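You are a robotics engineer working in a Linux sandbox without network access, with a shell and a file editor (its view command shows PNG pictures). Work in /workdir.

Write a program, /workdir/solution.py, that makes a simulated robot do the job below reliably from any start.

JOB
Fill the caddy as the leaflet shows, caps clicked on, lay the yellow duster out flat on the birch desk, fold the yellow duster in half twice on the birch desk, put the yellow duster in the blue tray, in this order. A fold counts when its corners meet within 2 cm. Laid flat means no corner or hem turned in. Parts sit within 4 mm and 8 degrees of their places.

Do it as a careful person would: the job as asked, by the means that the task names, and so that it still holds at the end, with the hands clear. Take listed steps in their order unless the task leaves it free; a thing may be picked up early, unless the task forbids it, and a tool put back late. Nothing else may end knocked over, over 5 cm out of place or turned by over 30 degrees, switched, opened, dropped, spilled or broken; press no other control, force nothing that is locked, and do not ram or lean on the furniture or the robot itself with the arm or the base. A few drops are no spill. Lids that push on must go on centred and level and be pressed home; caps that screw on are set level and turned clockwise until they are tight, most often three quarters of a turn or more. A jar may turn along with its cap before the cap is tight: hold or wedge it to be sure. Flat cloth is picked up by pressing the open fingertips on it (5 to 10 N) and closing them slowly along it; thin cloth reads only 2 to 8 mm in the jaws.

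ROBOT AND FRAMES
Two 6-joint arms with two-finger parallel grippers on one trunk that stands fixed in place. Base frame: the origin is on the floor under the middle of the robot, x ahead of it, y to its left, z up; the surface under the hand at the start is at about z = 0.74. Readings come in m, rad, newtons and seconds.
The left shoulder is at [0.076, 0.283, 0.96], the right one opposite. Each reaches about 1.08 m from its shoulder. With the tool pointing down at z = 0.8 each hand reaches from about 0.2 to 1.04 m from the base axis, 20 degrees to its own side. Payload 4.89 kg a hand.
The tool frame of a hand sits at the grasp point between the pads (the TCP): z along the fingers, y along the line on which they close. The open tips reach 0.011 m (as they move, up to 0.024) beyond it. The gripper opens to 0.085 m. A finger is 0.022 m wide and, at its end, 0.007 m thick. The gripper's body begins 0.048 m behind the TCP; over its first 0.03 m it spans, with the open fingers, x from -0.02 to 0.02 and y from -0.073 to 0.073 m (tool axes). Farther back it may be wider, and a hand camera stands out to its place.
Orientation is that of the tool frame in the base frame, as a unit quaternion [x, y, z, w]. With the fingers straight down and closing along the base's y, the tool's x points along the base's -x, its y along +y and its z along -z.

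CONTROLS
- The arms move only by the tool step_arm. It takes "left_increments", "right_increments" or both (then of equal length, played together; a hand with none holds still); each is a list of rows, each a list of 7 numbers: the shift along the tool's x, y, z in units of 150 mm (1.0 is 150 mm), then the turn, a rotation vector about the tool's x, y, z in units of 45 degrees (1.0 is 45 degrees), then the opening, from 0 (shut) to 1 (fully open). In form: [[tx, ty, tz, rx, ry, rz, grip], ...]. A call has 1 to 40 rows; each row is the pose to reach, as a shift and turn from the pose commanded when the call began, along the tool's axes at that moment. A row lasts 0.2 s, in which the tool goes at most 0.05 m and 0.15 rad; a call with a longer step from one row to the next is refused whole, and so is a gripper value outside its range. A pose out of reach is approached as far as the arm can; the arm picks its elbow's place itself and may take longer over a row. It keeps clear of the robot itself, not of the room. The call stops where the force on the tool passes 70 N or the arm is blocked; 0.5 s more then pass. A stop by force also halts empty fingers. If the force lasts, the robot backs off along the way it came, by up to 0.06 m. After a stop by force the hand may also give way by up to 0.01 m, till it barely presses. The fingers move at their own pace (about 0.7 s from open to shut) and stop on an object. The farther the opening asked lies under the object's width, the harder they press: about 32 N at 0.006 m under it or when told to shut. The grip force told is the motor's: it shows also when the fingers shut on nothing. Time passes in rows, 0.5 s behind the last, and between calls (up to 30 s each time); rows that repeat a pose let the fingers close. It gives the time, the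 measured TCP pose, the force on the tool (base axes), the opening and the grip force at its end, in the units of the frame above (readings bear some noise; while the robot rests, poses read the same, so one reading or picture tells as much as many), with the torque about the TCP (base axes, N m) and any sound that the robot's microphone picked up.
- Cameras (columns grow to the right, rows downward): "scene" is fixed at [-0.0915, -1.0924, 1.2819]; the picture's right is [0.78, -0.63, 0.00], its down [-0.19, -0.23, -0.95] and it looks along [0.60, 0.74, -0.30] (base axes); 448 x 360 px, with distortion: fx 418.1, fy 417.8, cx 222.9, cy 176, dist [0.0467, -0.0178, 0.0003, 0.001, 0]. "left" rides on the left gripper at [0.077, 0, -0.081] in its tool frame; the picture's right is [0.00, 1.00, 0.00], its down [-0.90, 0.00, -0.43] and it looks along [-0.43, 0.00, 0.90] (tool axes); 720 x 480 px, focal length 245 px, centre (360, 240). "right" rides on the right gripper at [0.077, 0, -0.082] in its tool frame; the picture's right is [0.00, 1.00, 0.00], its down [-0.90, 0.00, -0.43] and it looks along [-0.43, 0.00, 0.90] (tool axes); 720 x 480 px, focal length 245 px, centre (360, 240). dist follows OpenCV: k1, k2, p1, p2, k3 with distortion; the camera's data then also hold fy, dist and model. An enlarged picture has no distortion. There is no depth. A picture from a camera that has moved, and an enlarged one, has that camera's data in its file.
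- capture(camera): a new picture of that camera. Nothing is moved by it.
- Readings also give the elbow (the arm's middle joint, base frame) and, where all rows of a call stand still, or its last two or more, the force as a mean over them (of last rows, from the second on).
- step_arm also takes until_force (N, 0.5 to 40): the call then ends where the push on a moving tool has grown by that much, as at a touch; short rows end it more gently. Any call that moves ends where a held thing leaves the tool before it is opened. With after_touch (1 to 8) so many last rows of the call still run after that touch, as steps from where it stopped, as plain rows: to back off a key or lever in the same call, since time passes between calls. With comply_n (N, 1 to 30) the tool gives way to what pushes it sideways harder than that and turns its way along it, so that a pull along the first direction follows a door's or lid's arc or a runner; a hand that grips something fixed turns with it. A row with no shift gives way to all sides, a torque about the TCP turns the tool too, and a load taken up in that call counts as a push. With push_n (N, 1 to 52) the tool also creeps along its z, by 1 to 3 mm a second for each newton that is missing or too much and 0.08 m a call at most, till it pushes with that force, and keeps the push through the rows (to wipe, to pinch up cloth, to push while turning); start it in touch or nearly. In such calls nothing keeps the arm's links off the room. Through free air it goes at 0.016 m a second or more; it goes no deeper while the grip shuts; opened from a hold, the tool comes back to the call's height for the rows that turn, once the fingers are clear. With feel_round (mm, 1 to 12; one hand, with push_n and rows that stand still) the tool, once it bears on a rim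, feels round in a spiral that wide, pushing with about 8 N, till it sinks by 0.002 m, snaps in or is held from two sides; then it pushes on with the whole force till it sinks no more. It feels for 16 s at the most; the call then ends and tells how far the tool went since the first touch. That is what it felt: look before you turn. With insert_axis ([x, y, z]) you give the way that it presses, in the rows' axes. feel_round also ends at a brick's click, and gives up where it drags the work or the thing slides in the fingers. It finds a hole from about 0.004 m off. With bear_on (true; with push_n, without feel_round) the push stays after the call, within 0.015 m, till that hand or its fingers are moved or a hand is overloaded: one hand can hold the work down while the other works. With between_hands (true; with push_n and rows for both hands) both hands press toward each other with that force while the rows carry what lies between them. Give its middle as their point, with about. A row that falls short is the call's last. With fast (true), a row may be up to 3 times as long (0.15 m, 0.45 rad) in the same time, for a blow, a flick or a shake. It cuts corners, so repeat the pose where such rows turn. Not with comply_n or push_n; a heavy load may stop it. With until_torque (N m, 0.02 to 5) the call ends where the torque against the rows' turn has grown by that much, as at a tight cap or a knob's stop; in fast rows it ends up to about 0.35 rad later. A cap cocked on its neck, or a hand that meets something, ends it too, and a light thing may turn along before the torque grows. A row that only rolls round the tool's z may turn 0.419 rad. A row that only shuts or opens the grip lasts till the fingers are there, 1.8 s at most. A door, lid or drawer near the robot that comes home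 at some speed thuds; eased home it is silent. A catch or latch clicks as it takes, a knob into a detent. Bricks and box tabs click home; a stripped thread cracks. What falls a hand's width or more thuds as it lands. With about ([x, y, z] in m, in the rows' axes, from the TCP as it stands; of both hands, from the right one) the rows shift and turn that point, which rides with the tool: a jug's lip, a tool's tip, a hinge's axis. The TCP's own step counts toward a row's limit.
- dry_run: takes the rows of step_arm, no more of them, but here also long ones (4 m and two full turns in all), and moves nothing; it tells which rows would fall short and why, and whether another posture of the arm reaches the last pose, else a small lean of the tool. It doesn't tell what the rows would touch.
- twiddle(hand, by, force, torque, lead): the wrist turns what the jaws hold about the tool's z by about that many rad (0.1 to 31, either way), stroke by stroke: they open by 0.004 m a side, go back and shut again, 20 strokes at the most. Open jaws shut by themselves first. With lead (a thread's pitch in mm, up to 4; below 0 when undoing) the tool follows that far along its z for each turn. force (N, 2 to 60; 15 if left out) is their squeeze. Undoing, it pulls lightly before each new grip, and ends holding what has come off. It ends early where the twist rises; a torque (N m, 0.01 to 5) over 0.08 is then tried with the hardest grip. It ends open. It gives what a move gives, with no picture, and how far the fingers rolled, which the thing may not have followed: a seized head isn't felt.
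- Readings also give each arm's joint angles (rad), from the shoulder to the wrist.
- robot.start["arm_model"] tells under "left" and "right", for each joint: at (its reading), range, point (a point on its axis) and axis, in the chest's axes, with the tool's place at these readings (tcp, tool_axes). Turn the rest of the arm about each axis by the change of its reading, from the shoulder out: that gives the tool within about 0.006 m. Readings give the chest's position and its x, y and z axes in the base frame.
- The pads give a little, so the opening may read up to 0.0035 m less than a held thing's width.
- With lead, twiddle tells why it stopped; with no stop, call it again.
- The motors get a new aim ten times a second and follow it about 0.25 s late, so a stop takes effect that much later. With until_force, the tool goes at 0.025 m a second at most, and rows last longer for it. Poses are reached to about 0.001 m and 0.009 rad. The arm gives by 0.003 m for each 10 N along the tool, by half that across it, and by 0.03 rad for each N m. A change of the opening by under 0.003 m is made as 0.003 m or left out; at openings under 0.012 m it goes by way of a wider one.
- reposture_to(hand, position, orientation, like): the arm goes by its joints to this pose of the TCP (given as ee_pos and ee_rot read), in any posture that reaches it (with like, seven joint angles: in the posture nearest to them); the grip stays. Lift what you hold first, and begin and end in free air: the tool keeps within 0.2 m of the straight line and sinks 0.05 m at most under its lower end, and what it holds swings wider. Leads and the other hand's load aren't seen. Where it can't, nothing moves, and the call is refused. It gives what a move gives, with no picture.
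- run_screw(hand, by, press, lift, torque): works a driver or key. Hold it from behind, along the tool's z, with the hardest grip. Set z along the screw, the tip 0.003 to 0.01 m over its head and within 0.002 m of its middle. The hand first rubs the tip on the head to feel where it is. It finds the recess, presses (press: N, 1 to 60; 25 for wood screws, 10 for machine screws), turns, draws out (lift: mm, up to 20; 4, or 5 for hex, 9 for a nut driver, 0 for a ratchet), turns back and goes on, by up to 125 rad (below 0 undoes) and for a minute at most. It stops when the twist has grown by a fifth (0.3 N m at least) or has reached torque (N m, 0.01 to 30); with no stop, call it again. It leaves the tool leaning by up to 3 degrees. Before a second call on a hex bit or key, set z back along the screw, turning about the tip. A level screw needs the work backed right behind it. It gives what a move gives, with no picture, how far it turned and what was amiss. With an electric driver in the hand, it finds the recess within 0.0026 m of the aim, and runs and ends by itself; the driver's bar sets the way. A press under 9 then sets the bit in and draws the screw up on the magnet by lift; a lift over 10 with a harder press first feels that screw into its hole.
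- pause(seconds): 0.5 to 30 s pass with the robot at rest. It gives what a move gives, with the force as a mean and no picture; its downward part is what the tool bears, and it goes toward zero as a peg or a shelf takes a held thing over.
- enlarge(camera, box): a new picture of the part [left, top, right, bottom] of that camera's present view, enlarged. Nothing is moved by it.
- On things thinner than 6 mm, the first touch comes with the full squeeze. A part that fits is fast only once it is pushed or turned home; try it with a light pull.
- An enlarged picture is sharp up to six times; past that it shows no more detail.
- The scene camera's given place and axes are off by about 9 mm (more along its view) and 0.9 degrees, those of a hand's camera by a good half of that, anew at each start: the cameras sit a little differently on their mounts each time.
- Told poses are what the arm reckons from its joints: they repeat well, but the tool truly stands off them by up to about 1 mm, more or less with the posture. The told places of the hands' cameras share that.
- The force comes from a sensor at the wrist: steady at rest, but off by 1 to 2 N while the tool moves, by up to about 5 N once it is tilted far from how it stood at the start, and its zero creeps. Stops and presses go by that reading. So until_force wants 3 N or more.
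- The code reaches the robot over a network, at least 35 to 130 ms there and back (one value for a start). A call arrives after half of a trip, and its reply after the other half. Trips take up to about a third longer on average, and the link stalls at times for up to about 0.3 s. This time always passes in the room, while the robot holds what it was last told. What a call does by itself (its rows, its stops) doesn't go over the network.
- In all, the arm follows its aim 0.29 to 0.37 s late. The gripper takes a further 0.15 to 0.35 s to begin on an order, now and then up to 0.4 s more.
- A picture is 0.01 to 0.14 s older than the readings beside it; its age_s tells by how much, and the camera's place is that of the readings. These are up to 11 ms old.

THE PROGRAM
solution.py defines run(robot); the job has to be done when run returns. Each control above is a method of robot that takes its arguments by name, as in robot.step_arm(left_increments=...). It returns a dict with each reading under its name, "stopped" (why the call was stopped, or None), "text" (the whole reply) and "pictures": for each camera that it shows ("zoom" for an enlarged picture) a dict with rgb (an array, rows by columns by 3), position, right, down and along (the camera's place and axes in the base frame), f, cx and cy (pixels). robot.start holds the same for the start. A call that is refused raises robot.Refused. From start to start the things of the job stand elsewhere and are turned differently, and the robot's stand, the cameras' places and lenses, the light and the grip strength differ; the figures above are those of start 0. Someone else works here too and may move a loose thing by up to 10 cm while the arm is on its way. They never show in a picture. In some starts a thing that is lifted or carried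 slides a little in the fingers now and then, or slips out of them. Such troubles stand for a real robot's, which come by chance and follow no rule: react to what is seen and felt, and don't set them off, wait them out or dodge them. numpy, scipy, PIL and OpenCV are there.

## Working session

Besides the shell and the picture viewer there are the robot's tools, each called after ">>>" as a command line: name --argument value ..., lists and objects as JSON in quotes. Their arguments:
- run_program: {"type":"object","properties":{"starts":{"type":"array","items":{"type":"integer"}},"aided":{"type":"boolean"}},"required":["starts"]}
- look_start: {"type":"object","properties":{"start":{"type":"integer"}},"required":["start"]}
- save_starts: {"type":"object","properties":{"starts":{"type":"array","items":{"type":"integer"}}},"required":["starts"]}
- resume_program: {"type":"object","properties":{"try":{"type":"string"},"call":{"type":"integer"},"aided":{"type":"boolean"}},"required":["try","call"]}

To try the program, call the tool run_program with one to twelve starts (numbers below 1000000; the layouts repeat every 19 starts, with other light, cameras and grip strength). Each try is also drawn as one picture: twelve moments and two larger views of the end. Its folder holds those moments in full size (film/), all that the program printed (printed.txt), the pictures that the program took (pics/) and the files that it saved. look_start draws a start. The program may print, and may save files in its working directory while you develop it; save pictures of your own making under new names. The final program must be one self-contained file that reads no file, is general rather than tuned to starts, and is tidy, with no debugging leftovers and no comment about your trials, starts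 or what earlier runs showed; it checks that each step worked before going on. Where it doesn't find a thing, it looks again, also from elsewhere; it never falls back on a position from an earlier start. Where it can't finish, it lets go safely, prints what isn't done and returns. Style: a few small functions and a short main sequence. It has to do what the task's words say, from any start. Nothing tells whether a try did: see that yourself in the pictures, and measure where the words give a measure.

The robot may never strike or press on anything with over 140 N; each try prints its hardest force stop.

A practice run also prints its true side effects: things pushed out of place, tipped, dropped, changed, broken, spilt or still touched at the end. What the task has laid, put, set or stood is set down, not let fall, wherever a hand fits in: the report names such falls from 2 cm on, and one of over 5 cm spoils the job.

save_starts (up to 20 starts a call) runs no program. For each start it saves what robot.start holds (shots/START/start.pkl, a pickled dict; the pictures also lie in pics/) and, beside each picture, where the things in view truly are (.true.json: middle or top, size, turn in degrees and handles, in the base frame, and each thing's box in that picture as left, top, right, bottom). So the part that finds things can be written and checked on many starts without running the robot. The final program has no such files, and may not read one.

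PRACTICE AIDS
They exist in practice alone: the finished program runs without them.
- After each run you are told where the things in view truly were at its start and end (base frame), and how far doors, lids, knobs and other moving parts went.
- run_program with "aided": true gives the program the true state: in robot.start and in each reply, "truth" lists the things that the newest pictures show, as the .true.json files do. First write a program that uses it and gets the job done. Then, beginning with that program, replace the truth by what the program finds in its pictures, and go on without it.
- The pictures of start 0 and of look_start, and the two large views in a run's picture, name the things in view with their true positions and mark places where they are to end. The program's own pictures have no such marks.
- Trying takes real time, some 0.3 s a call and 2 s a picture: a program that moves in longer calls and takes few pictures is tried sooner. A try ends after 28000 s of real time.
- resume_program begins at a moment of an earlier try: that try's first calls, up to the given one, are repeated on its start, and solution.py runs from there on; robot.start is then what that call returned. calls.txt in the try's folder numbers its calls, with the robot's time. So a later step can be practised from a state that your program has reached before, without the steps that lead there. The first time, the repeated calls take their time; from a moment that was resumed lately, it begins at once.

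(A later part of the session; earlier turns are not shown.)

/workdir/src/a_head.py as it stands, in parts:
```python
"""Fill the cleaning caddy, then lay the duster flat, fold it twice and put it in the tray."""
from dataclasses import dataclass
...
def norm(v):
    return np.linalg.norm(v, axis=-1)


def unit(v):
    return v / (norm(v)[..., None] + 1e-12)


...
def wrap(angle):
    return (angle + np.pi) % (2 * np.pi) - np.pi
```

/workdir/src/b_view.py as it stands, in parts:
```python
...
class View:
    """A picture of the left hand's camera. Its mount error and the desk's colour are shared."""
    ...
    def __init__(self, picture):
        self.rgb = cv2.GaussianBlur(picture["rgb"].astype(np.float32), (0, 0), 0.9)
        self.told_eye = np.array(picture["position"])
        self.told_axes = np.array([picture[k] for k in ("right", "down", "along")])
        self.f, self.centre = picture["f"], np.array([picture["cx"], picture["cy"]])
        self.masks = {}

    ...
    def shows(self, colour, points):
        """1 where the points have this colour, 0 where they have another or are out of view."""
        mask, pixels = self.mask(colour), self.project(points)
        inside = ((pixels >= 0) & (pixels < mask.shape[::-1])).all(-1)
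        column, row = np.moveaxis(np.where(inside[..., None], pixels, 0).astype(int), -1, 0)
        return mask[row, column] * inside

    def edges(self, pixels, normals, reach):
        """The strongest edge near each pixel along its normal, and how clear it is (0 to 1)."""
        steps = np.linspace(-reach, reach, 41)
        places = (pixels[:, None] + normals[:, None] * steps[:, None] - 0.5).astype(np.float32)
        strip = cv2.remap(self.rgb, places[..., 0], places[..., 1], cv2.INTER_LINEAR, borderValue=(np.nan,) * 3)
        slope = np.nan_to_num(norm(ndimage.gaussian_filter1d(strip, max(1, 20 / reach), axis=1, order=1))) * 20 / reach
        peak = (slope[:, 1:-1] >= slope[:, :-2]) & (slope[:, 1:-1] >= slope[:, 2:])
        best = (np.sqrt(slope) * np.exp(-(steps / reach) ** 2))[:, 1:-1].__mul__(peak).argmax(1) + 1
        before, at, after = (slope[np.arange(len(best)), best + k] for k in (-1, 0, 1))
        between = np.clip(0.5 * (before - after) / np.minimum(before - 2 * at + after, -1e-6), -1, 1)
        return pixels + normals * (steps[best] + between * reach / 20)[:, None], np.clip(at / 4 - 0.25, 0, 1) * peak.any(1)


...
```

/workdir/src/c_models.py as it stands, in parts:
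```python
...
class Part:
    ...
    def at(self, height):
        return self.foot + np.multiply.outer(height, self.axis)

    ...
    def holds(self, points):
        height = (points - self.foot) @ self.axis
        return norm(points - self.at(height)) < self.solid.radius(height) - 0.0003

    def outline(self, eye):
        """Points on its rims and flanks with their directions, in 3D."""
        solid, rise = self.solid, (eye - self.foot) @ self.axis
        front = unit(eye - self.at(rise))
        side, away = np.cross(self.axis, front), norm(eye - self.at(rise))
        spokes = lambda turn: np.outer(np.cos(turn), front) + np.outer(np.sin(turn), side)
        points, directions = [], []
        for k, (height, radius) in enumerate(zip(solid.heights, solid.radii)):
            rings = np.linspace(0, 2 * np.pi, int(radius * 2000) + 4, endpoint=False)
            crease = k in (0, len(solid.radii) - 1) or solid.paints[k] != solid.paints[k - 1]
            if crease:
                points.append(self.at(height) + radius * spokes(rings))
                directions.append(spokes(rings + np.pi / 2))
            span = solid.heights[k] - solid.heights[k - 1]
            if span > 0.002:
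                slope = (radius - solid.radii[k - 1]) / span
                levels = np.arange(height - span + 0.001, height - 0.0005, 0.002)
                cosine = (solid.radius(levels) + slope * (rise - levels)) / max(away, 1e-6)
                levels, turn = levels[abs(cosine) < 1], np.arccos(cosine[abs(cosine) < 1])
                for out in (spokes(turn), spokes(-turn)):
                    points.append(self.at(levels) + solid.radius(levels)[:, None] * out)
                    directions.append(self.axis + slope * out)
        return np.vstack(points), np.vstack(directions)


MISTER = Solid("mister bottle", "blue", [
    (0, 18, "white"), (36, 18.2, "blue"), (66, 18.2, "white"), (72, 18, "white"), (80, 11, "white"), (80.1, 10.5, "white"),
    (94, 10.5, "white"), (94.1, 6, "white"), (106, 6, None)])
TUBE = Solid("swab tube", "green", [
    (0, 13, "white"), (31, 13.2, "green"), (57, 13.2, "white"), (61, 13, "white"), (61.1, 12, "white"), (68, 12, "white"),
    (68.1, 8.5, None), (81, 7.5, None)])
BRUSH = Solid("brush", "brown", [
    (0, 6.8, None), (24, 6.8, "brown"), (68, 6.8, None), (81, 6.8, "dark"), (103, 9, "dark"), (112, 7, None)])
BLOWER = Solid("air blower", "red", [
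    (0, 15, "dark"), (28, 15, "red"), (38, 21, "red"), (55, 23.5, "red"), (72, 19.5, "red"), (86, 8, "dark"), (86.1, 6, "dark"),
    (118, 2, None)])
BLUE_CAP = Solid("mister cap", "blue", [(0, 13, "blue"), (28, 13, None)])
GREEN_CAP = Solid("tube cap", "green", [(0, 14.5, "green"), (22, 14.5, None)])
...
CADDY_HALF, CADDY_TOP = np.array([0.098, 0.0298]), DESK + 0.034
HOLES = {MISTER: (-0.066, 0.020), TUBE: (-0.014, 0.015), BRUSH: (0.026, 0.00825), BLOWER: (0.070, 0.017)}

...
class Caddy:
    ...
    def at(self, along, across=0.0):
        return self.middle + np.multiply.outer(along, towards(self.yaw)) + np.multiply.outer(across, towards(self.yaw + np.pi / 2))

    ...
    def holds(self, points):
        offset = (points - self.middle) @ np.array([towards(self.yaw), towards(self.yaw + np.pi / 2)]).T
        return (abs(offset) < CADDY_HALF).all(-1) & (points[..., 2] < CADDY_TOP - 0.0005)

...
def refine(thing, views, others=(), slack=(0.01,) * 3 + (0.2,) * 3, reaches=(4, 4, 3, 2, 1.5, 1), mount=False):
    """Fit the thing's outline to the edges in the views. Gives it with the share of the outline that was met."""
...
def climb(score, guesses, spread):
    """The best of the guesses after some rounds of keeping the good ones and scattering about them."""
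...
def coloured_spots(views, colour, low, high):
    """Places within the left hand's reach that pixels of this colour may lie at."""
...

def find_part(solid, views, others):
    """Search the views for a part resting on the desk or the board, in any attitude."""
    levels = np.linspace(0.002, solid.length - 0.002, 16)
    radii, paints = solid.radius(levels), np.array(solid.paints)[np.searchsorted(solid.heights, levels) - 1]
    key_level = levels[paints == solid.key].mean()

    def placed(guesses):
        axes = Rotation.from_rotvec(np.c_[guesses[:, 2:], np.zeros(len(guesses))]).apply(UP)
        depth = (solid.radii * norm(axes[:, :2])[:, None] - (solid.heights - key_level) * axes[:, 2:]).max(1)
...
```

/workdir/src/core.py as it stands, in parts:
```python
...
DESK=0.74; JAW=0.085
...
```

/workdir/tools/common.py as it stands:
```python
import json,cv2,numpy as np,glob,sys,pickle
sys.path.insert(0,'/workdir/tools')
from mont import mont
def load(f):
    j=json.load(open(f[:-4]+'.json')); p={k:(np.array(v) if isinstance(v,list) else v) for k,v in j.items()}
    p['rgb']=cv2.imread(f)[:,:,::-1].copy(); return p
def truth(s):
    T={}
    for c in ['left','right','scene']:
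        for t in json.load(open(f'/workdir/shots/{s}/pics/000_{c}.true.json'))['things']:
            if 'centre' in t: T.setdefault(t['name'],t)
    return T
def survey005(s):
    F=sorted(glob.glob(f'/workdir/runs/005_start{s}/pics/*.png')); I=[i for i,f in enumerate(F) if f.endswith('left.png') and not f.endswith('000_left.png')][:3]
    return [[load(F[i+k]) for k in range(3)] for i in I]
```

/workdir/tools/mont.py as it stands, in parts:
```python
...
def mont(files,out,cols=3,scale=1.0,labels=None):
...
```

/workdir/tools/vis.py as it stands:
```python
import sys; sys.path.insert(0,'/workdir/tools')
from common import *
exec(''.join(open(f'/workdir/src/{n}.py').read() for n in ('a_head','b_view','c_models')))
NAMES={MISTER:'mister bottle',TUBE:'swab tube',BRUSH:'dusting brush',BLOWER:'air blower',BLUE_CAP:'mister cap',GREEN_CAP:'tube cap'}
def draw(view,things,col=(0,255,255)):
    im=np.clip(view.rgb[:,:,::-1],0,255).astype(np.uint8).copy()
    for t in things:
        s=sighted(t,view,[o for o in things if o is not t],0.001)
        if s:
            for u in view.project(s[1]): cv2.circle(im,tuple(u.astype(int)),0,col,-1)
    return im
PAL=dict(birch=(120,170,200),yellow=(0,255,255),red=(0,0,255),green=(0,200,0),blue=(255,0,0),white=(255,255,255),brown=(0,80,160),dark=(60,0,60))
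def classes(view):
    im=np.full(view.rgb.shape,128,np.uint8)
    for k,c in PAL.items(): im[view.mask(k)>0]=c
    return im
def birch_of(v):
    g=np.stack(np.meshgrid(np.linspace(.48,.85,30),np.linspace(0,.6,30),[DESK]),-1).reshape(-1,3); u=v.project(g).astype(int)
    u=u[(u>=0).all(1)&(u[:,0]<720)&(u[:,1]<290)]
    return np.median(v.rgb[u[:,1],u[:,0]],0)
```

View /workdir/view/m.png

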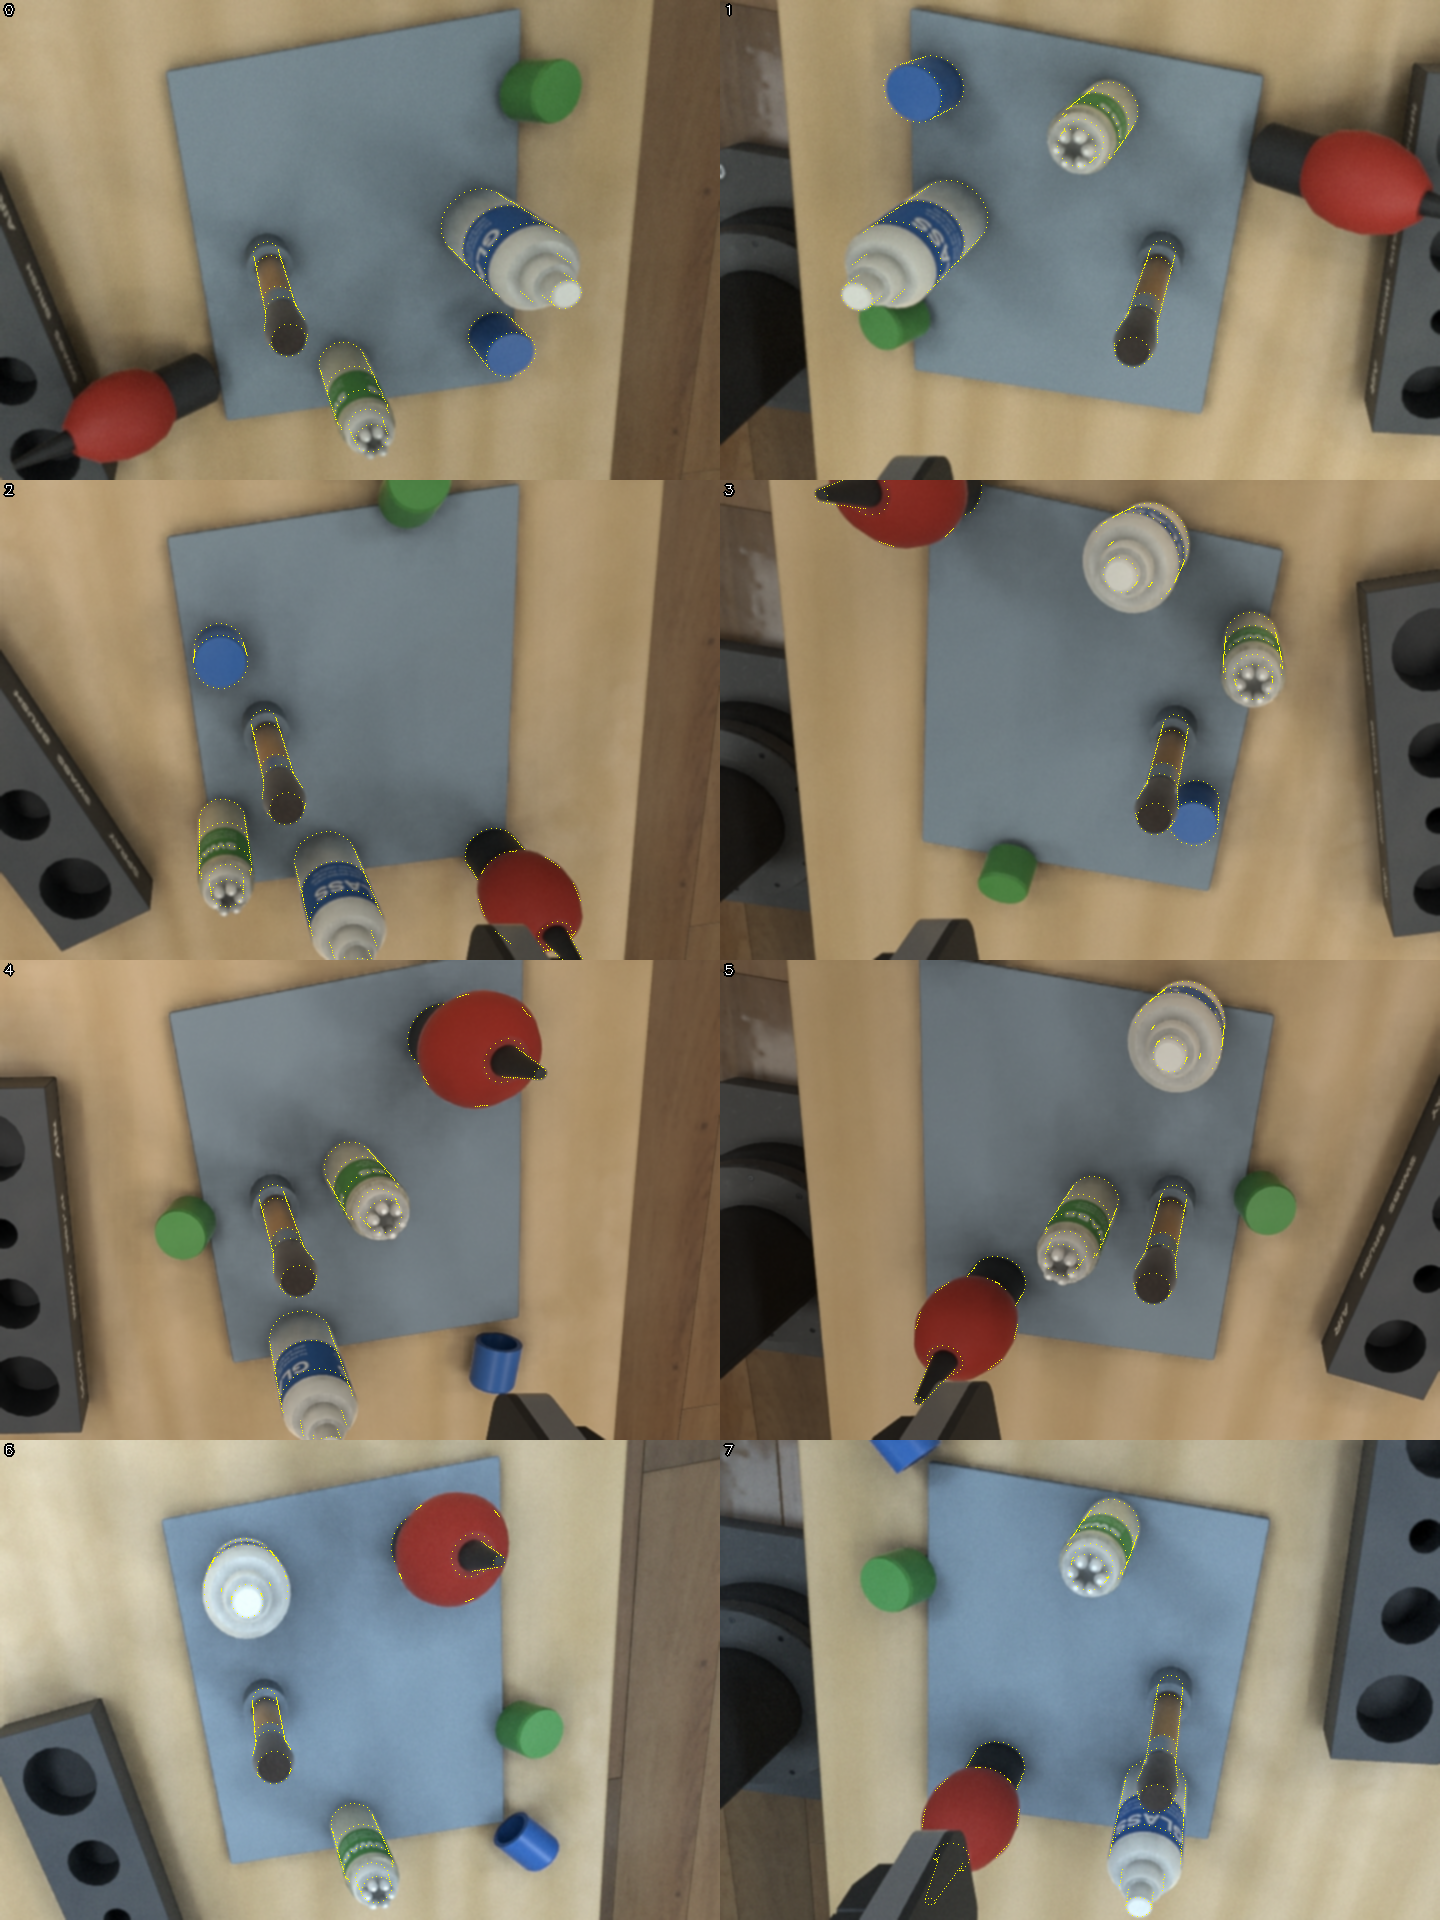

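```bash
cd /workdir; python3 - <<'E'
import re
s=open('src/b_view.py').read()
i=s.index('        "red"'); j=s.index('    }\n',i)
s=s[:i]+'''        "red": warm > 0.42,
        "green": (warm < -0.27) & (cool < 0.08),
        "blue": (warm < -0.33) & (cool > 0.42),
        "white": (warm > -0.21) & (warm < -0.05) & (cool > 0.05) & (cool < 0.28) & (light > -0.55),
        "brown": (warm > -0.04) & (warm < 0.16) & (abs(cool) < 0.14) & (light < -0.33),
        "dark": (warm > -0.23) & (warm < 0.05) & (cool > 0.1) & (cool < 0.36) & (light < -0.38),
'''+s[j:]
s=s.replace("best = (np.sqrt(slope) * np.exp(-(steps / reach) ** 2))[:, 1:-1].__mul__(peak).argmax(1) + 1","best = (peak * (np.sqrt(slope) * np.exp(-(steps / reach) ** 2))[:, 1:-1]).argmax(1) + 1")
open('src/b_view.py','w').write(s)
s=open('src/c_models.py').read()
i=s.index('        points, directions = [], []'); j=s.index('        return np.vstack(points), np.vstack(directions)')
s=s[:i]+'''        slopes = np.r_[1e3, np.diff(solid.radii) / np.diff(solid.heights), -1e3]
        grazing = lambda level, slope: (solid.radius(level) + slope * (rise - level)) / max(away, 1e-6)
        points, directions = [], []
        for k, (height, radius) in enumerate(zip(solid.heights, solid.radii)):
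            turn = np.linspace(0, 2 * np.pi, int(radius * 2000) + 4, endpoint=False)
            if solid.paints[k] == solid.paints[k - 1]:
                turn = turn[(np.cos(turn) > grazing(height, slopes[k])) != (np.cos(turn) > grazing(height, slopes[k + 1]))]
            points.append(self.at(height) + radius * spokes(turn))
            directions.append(spokes(turn + np.pi / 2))
            levels = np.arange(solid.heights[k - 1] + 0.001, height - 0.0005, 0.002)
            levels = levels[abs(grazing(levels, slopes[k])) < 1]
            for sign in (-1, 1):
                out = spokes(sign * np.arccos(grazing(levels, slopes[k])))
                points.append(self.at(levels) + solid.radius(levels)[:, None] * out)
                directions.append(self.axis + slopes[k] * out)
'''+s[j:]
i=s.index('def find_part')
s=s[:i]+'''def find_caddy(views, last=None):
    """Search the views for the caddy. Its holes tell its ends apart, or else how it stood before."""
    inner = np.array([(x, y) for x in np.linspace(-0.094, 0.094, 12) for y in (-0.026, 0, 0.026)])
    outer = np.array([(x, y) for x in np.linspace(-0.09, 0.09, 8) for y in (-0.036, 0.036)] + [(-0.104, 0), (0.104, 0)] * 3)

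    def score(guesses):
        cos, sin = np.cos(guesses[:, 2:]), np.sin(guesses[:, 2:])
        grid = lambda p: np.dstack([guesses[:, :1] + cos * p[:, 0] - sin * p[:, 1], guesses[:, 1:2] + sin * p[:, 0] + cos * p[:, 1],
                                    np.full((len(guesses), len(p)), CADDY_TOP)])
        return np.mean([(v.shows("dark", grid(inner)) - v.shows("birch", grid(inner))).mean(1)
                        + v.shows("birch", grid(outer)).mean(1) for v in views], axis=0)

    spots = coloured_spots(views, "dark", CADDY_TOP, CADDY_TOP)
    if spots is None:
        return None
    guess, _ = climb(score, np.c_[spots[:, :2], RANDOM.uniform(0, np.pi, len(spots))], np.array([0.006, 0.006, 0.08]))
    yaws = [yaw for yaw in (guess[2], guess[2] - np.pi) if last is None or np.cos(yaw - last.yaw) > 0]
    fits = [refine(Caddy(np.r_[guess[:2], CADDY_TOP], yaw), views, slack=ON_DESK, reaches=(10, 8, 6, 4, 3, 2)) for yaw in yaws]
    return max(fits, key=lambda fit: fit[1])[0]


def likeness(solid, feet, axes, views, others):
    """How well the views' colours agree with the solid at each of these places: 0 to about 1."""
    levels = np.linspace(0.002, solid.length - 0.002, 16)
    radii, paints = solid.radius(levels), np.array(solid.paints)[np.searchsorted(solid.heights, levels) - 1]
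    spine, total, weight = feet[:, None] + axes[:, None] * levels[:, None], 0, 0
    for view in views:
        side = unit(np.cross(axes, view.eye - feet))[:, None]
        front = np.cross(side, axes[:, None])
        for paint in sorted({*paints} - {None}):
            here, radius, worth = spine[:, paints == paint], radii[paints == paint, None], 1 + (paint == solid.key)
            on = np.mean([view.shows(paint, here + radius * (0.6 * front + k * side)) for k in (-0.8, 0.8)], axis=(0, 2))
            beside = np.mean([view.shows(paint, here + (radius + 0.004) * k * side) for k in (-1, 1)], axis=(0, 2))
            total, weight = total + worth * (on - 0.7 * beside), weight + worth
    taken = sum(o.holds(spine).mean(1) for o in others)
    return total / weight - 3 * taken


def find_part(solid, views, others):
    """Search the views for a part that rests on the desk or the board in any attitude, and fit it."""
    key = solid.paints.index(solid.key)
    key_level = solid.heights[key:key + 2].mean()

    def placed(guesses):
        axes = Rotation.from_rotvec(np.c_[guesses[:, 2:], np.zeros(len(guesses))]).apply(UP)
        depth = (solid.radii * norm(axes[:, :2])[:, None] - (solid.heights - key_level) * axes[:, 2:]).max(1)
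        return np.c_[guesses[:, :2], DESK + 0.003 + depth] - axes * key_level, axes

    spots = coloured_spots(views, solid.key, DESK + 0.01, DESK + 0.01 + key_level)
    if spots is None:
        return None
    fits = []
    for most in (0.0, 0.6, 1.7):
        guesses = np.c_[spots[:, :2], RANDOM.uniform(-most, most, (len(spots), 2))]
        spread = np.array([0.004, 0.004, 0.1 * most, 0.1 * most])
        guess, rating = climb(lambda g: likeness(solid, *placed(g), views, others), guesses, spread)
        (foot,), (axis,) = placed(guess[None])
        part, met = refine(Part(solid, foot, axis), views, others)
        fits.append((met + likeness(solid, part.foot[None], part.axis[None], views, others)[0], part, met, rating))
    rating, part = max(fits, key=lambda fit: fit[0])[:2]
    log('find', solid.name, [(round(f[0], 2), round(f[2], 2), round(f[3], 2), round(np.degrees(f[1].tilt))) for f in fits])  # dev
    return part if rating > 0.7 else None


'''
s=s.replace("HOLES = {","ON_DESK = (0.02, 0.02, 0, 0, 0, 0.2)\nHOLES = {")
open('src/c_models.py','w').write(s)
E
cat > tools/t_find.py <<'E'
exec(open('/workdir/tools/vis.py').read())
import time
LOG=[]
def log(*a): LOG.append(' '.join(map(str,a)).replace('np.float64','').replace('np.float32',''))
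ims=[]
for s in map(int,sys.argv[1:]):
    S=survey005(s); View.mount=np.zeros(6); View.birch=birch_of(View(S[0][0])); T=truth(s); t0=time.time()
    V=[View(v[0]) for v in S]
    c=find_caddy(V); c,met=refine(c,[View(v[1]) for v in S],slack=ON_DESK,reaches=(12,12,8,5,3,2,1.2,1.2),mount=True)
    print(s,'caddy',np.round((c.middle[:2]-T['cleaning caddy']['centre'][:2])*1e3,1),round(np.degrees(wrap(c.yaw-np.radians(T['cleaning caddy']['yaw']))),1),round(met,2),round(time.time()-t0,1))
    O=[c]
    for so in (BLOWER,MISTER,TUBE,BRUSH,BLUE_CAP,GREEN_CAP):
        p=find_part(so,V,O); t=T[NAMES[so]]
        if p is None: print('   MISSING',LOG[-1]); continue
        O.append(p); e=p.at(so.length/2)-t['centre']
        if norm(e)>0.004 or abs(np.degrees(p.tilt)-t['tilt'])>4: print('   ',np.round(e*1e3,1),t['tilt'],LOG[-1])
    print('   t',round(time.time()-t0,1))
    ims.append(draw(V[1],O)[40:320,170:570])
mont(ims,'/workdir/view/m.png',4,1)
E
python3 tools/t_find.py 0 1 2 3 5 6 8 9 15 16 17 18
```

```text
0 caddy [-2.9  1. ] 0.4 0.96 0.5
    [ -97.2 -128.7   -3.6] 0 find swab tube [((0.83), (0.35), (0.53), 10), ((1.01), (0.37), (0.72), 27), ((1.04), (0.37), (0.72), 27)]
   MISSING find tube cap [((0.54), (0.44), (0.53), 17), ((-0.73), (0.38), (0.92), 43), ((-0.09), (0.46), (0.91), 36)]
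   t 5.5
1 caddy [1.3 0.9] 0.6 0.99 0.4
    [  46.6 -130.6   -4.3] 0 find mister bottle [((0.85), (0.51), (0.37), 4), ((0.64), (0.45), (0.41), 9), ((0.58), (0.38), (0.4), 87)]
    [-118.3 -159.4  -35.6] 0 find swab tube [((0.93), (0.43), (0.59), 6), ((0.89), (0.41), (0.67), 14), ((1.09), (0.51), (0.68), 91)]
    [  5.6 -18.7  -5.6] 0 find mister cap [((0.77), (0.56), (0.44), 8), ((-1.08), (0.51), (0.58), 13), ((-0.45), (0.59), (0.55), 10)]
    [ 5.   9.9 13. ] 24 find tube cap [((0.13), (0.59), (0.71), 5), ((1.37), (0.47), (0.86), 55), ((1.45), (0.59), (0.85), 56)]
   t 6.0
2 caddy [-0.5  1.3] 0.2 0.99 0.4
    [-1.4 -0.8  2.4] 0 find air blower [((0.83), (0.38), (0.48), 5), ((0.82), (0.46), (0.59), 12), ((0.84), (0.45), (0.58), 15)]
    [-0.5 -6.   5.5] 90 find mister bottle [((0.71), (0.37), (0.48), 7), ((0.77), (0.34), (0.69), 31), ((1.15), (0.4), (0.8), 91)]
    [-90.4 -15.6  -9.4] 0 find swab tube [((1.0), (0.34), (0.67), 6), ((1.02), (0.47), (0.68), 13), ((0.98), (0.32), (0.68), 10)]
    [  6.7 -14.1   6.5] 0 find tube cap [((0.39), (0.25), (0.55), 7), ((0.89), (0.55), (0.77), 34), ((-1.26), (0.65), (0.71), 11)]
   t 6.0
3 caddy [ -2.3 -17.7] -13.3 0.79 0.5
    [-37.6  45.2  -9.1] 0 find air blower [((0.59), (0.37), (0.55), 1), ((0.72), (0.35), (0.59), 1), ((0.83), (0.38), (0.58), 1)]
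    [28.9 46.3 -1.3] 90 find mister bottle [((0.74), (0.36), (0.46), 2), ((0.78), (0.35), (0.62), 44), ((0.94), (0.36), (0.66), 91)]
    [-138.2  -36.    -9.3] 0 find swab tube [((0.88), (0.42), (0.46), 9), ((0.61), (0.35), (0.59), 31), ((0.94), (0.42), (0.58), 23)]
    [145.2 119.3 -51.8] 0 find brush [((0.71), (0.31), (0.43), 1), ((0.81), (0.42), (0.5), 32), ((0.85), (0.48), (0.43), 91)]
    [-6.8 33.5 -2.5] 0 find mister cap [((1.43), (0.65), (0.85), 1), ((1.42), (0.63), (1.0), 2), ((1.4), (0.49), (1.0), 13)]
    [-9.1 32.2 11.9] 0 find tube cap [((0.93), (0.41), (0.62), 13), ((1.16), (0.53), (0.85), 21), ((1.03), (0.48), (0.82), 43)]
   t 5.5
5 caddy [-2.2  0.3] 0.0 0.98 0.5
    [-59.9 -49.8  -6.4] 0 find swab tube [((1.17), (0.5), (0.69), 6), ((1.15), (0.49), (0.69), 7), ((1.16), (0.5), (0.69), 6)]
    [-15.1  12.2  -8.6] 0 find tube cap [((1.18), (0.64), (0.55), 7), ((-0.8), (0.67), (0.77), 24), ((1.08), (0.54), (0.72), 35)]
   t 5.6
6 caddy [-8.1  7.3] 4.4 0.78 0.4
    [  5.4 -16.5  -0.9] 0 find air blower [((0.89), (0.46), (0.56), 0), ((0.81), (0.36), (0.61), 6), ((0.68), (0.32), (0.6), 7)]
    [ 0.8  3.7 -6.2] 90 find mister bottle [((0.86), (0.33), (0.58), 3), ((0.77), (0.29), (0.6), 2), ((1.09), (0.32), (0.7), 89)]
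    [-13.2  -3.4  -0.8] 90 find swab tube [((1.03), (0.46), (0.62), 2), ((0.89), (0.27), (0.67), 22), ((1.07), (0.37), (0.75), 90)]
    [  4.2  -8.6 -11.4] 0 find brush [((0.86), (0.39), (0.54), 0), ((0.73), (0.37), (0.62), 28), ((0.66), (0.37), (0.51), 22)]
    [ -6.6 -12.6  -0.5] 0 find mister cap [((1.49), (0.6), (0.91), 1), ((1.32), (0.51), (1.0), 7), ((1.48), (0.57), (1.0), 1)]
    [ -0.6 -15.9  -2.3] 0 find tube cap [((1.24), (0.47), (0.9), 2), ((1.22), (0.48), (1.0), 2), ((1.32), (0.51), (1.0), 2)]
   t 5.6
8 caddy [-4.1 -0.8] 176.6 0.35 0.5
    [ -7.6   4.6 -17.1] 0 find air blower [((0.69), (0.32), (0.61), 3), ((0.76), (0.36), (0.64), 7), ((0.83), (0.37), (0.64), 3)]
    [-95.1  35.4 -15.2] 0 find mister bottle [((0.74), (0.39), (0.32), 3), ((0.61), (0.43), (0.36), 14), ((0.6), (0.39), (0.39), 143)]
    [-3.5  4.3 -8.6] 0 find swab tube [((0.98), (0.34), (0.55), 1), ((0.86), (0.38), (0.54), 13), ((0.87), (0.32), (0.59), 89)]
    [ -2.8   4.6 -19.3] 0 find brush [((0.92), (0.45), (0.46), 2), ((0.82), (0.39), (0.54), 35), ((0.79), (0.46), (0.53), 92)]
    [-4.4  9.6 -6.6] 89 find mister cap [((-0.32), (0.57), (0.62), 10), ((0.87), (0.58), (0.8), 10), ((-2.01), (0.74), (0.8), 31)]
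    [-2.7  3.5 -5.1] 15 find tube cap [((1.14), (0.46), (0.86), 3), ((0.99), (0.36), (1.0), 10), ((1.12), (0.43), (1.0), 2)]
   t 6.2
9 caddy [-0.3 -0. ] 0.0 1.0 0.5
    [-81.9  46.   -5.6] 0 find mister bottle [((0.65), (0.48), (0.33), 4), ((0.8), (0.43), (0.53), 18), ((0.66), (0.39), (0.39), 96)]
    [  47.3 -106.8  -10.9] 0 find swab tube [((1.09), (0.43), (0.62), 10), ((1.07), (0.43), (0.67), 24), ((0.92), (0.36), (0.66), 105)]
    [-21.2  -2.8   5.9] 19 find mister cap [((0.58), (0.35), (0.41), 5), ((1.0), (0.64), (0.45), 15), ((0.55), (0.33), (0.51), 9)]
    [ -6.5 -21.2 -12.4] 0 find tube cap [((1.23), (0.55), (0.63), 6), ((1.07), (0.65), (0.72), 11), ((-2.11), (0.46), (0.72), 16)]
   t 5.7
15 caddy [-1.3  0.5] -179.9 0.62 0.5
    [-2.  -1.9  6.9] 0 find swab tube [((1.14), (0.46), (0.61), 1), ((0.96), (0.36), (0.69), 25), ((1.0), (0.43), (0.68), 26)]
   t 5.6
16 caddy [ 0.6 -0.3] 179.8 0.64 0.5
    [-154.5   -8.3   -8.5] 0 find mister bottle [((0.69), (0.48), (0.31), 0), ((0.66), (0.47), (0.41), 22), ((0.77), (0.46), (0.39), 157)]
    [ 32.1 -75.2  -7.7] 0 find swab tube [((1.01), (0.46), (0.67), 5), ((1.16), (0.49), (0.67), 5), ((1.15), (0.48), (0.67), 5)]
    [-1.3  3.5  7.7] 90 find mister cap [((0.91), (0.58), (0.85), 18), ((0.99), (0.54), (1.0), 30), ((0.83), (0.49), (1.0), 31)]
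   MISSING find tube cap [((0.04), (0.6), (0.46), 15), ((-0.17), (0.65), (0.72), 9), ((-1.04), (0.62), (0.72), 21)]
   t 5.6
17 caddy [0.  1.6] -0.1 0.99 0.5
    [ -2.7  -8.  -11. ] 0 find air blower [((0.8), (0.42), (0.47), 2), ((0.77), (0.35), (0.62), 39), ((0.72), (0.34), (0.62), 38)]
    [-129.3  168.4    1.9] 0 find mister bottle [((0.8), (0.55), (0.33), 6), ((0.79), (0.51), (0.38), 33), ((0.87), (0.56), (0.38), 31)]
    [-102.5  -47.5  -33.6] 0 find swab tube [((0.88), (0.37), (0.57), 8), ((0.89), (0.34), (0.69), 27), ((0.95), (0.41), (0.68), 90)]
    [ 77.6  48.6 -56. ] 0 find brush [((0.89), (0.58), (0.52), 0), ((0.61), (0.27), (0.57), 24), ((1.04), (0.69), (0.57), 90)]
   MISSING find mister cap [((-1.61), (0.72), (0.38), 6), ((-0.22), (0.62), (0.86), 20), ((-0.67), (0.43), (0.84), 20)]
   MISSING find tube cap [((-0.72), (0.53), (0.53), 8), ((-1.5), (0.41), (0.63), 8), ((-1.63), (0.47), (0.64), 20)]
   t 6.0
18 caddy [-0.1 -1.2] -0.6 0.99 0.5
    [-3.2 -3.2 -0.3] 0 find air blower [((0.85), (0.55), (0.5), 0), ((0.81), (0.39), (0.58), 15), ((0.87), (0.39), (0.57), 19)]
    [-68.4 112.3  -6.4] 0 find mister bottle [((0.89), (0.55), (0.34), 2), ((0.66), (0.45), (0.38), 27), ((0.69), (0.39), (0.38), 35)]
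    [ 6.7 -0.   2.1] 90 find swab tube [((1.11), (0.45), (0.66), 5), ((1.02), (0.47), (0.67), 25), ((1.36), (0.45), (0.94), 90)]
    [-2.4 13.2 -3.1] 0 find mister cap [((1.23), (0.64), (0.7), 6), ((1.25), (0.65), (0.72), 6), ((0.96), (0.58), (0.72), 12)]
    [ 2.7 -3.5 13. ] 0 find tube cap [((1.35), (0.8), (0.82), 1), ((1.41), (0.57), (1.0), 28), ((1.25), (0.41), (1.0), 31)]
   t 6.0
```

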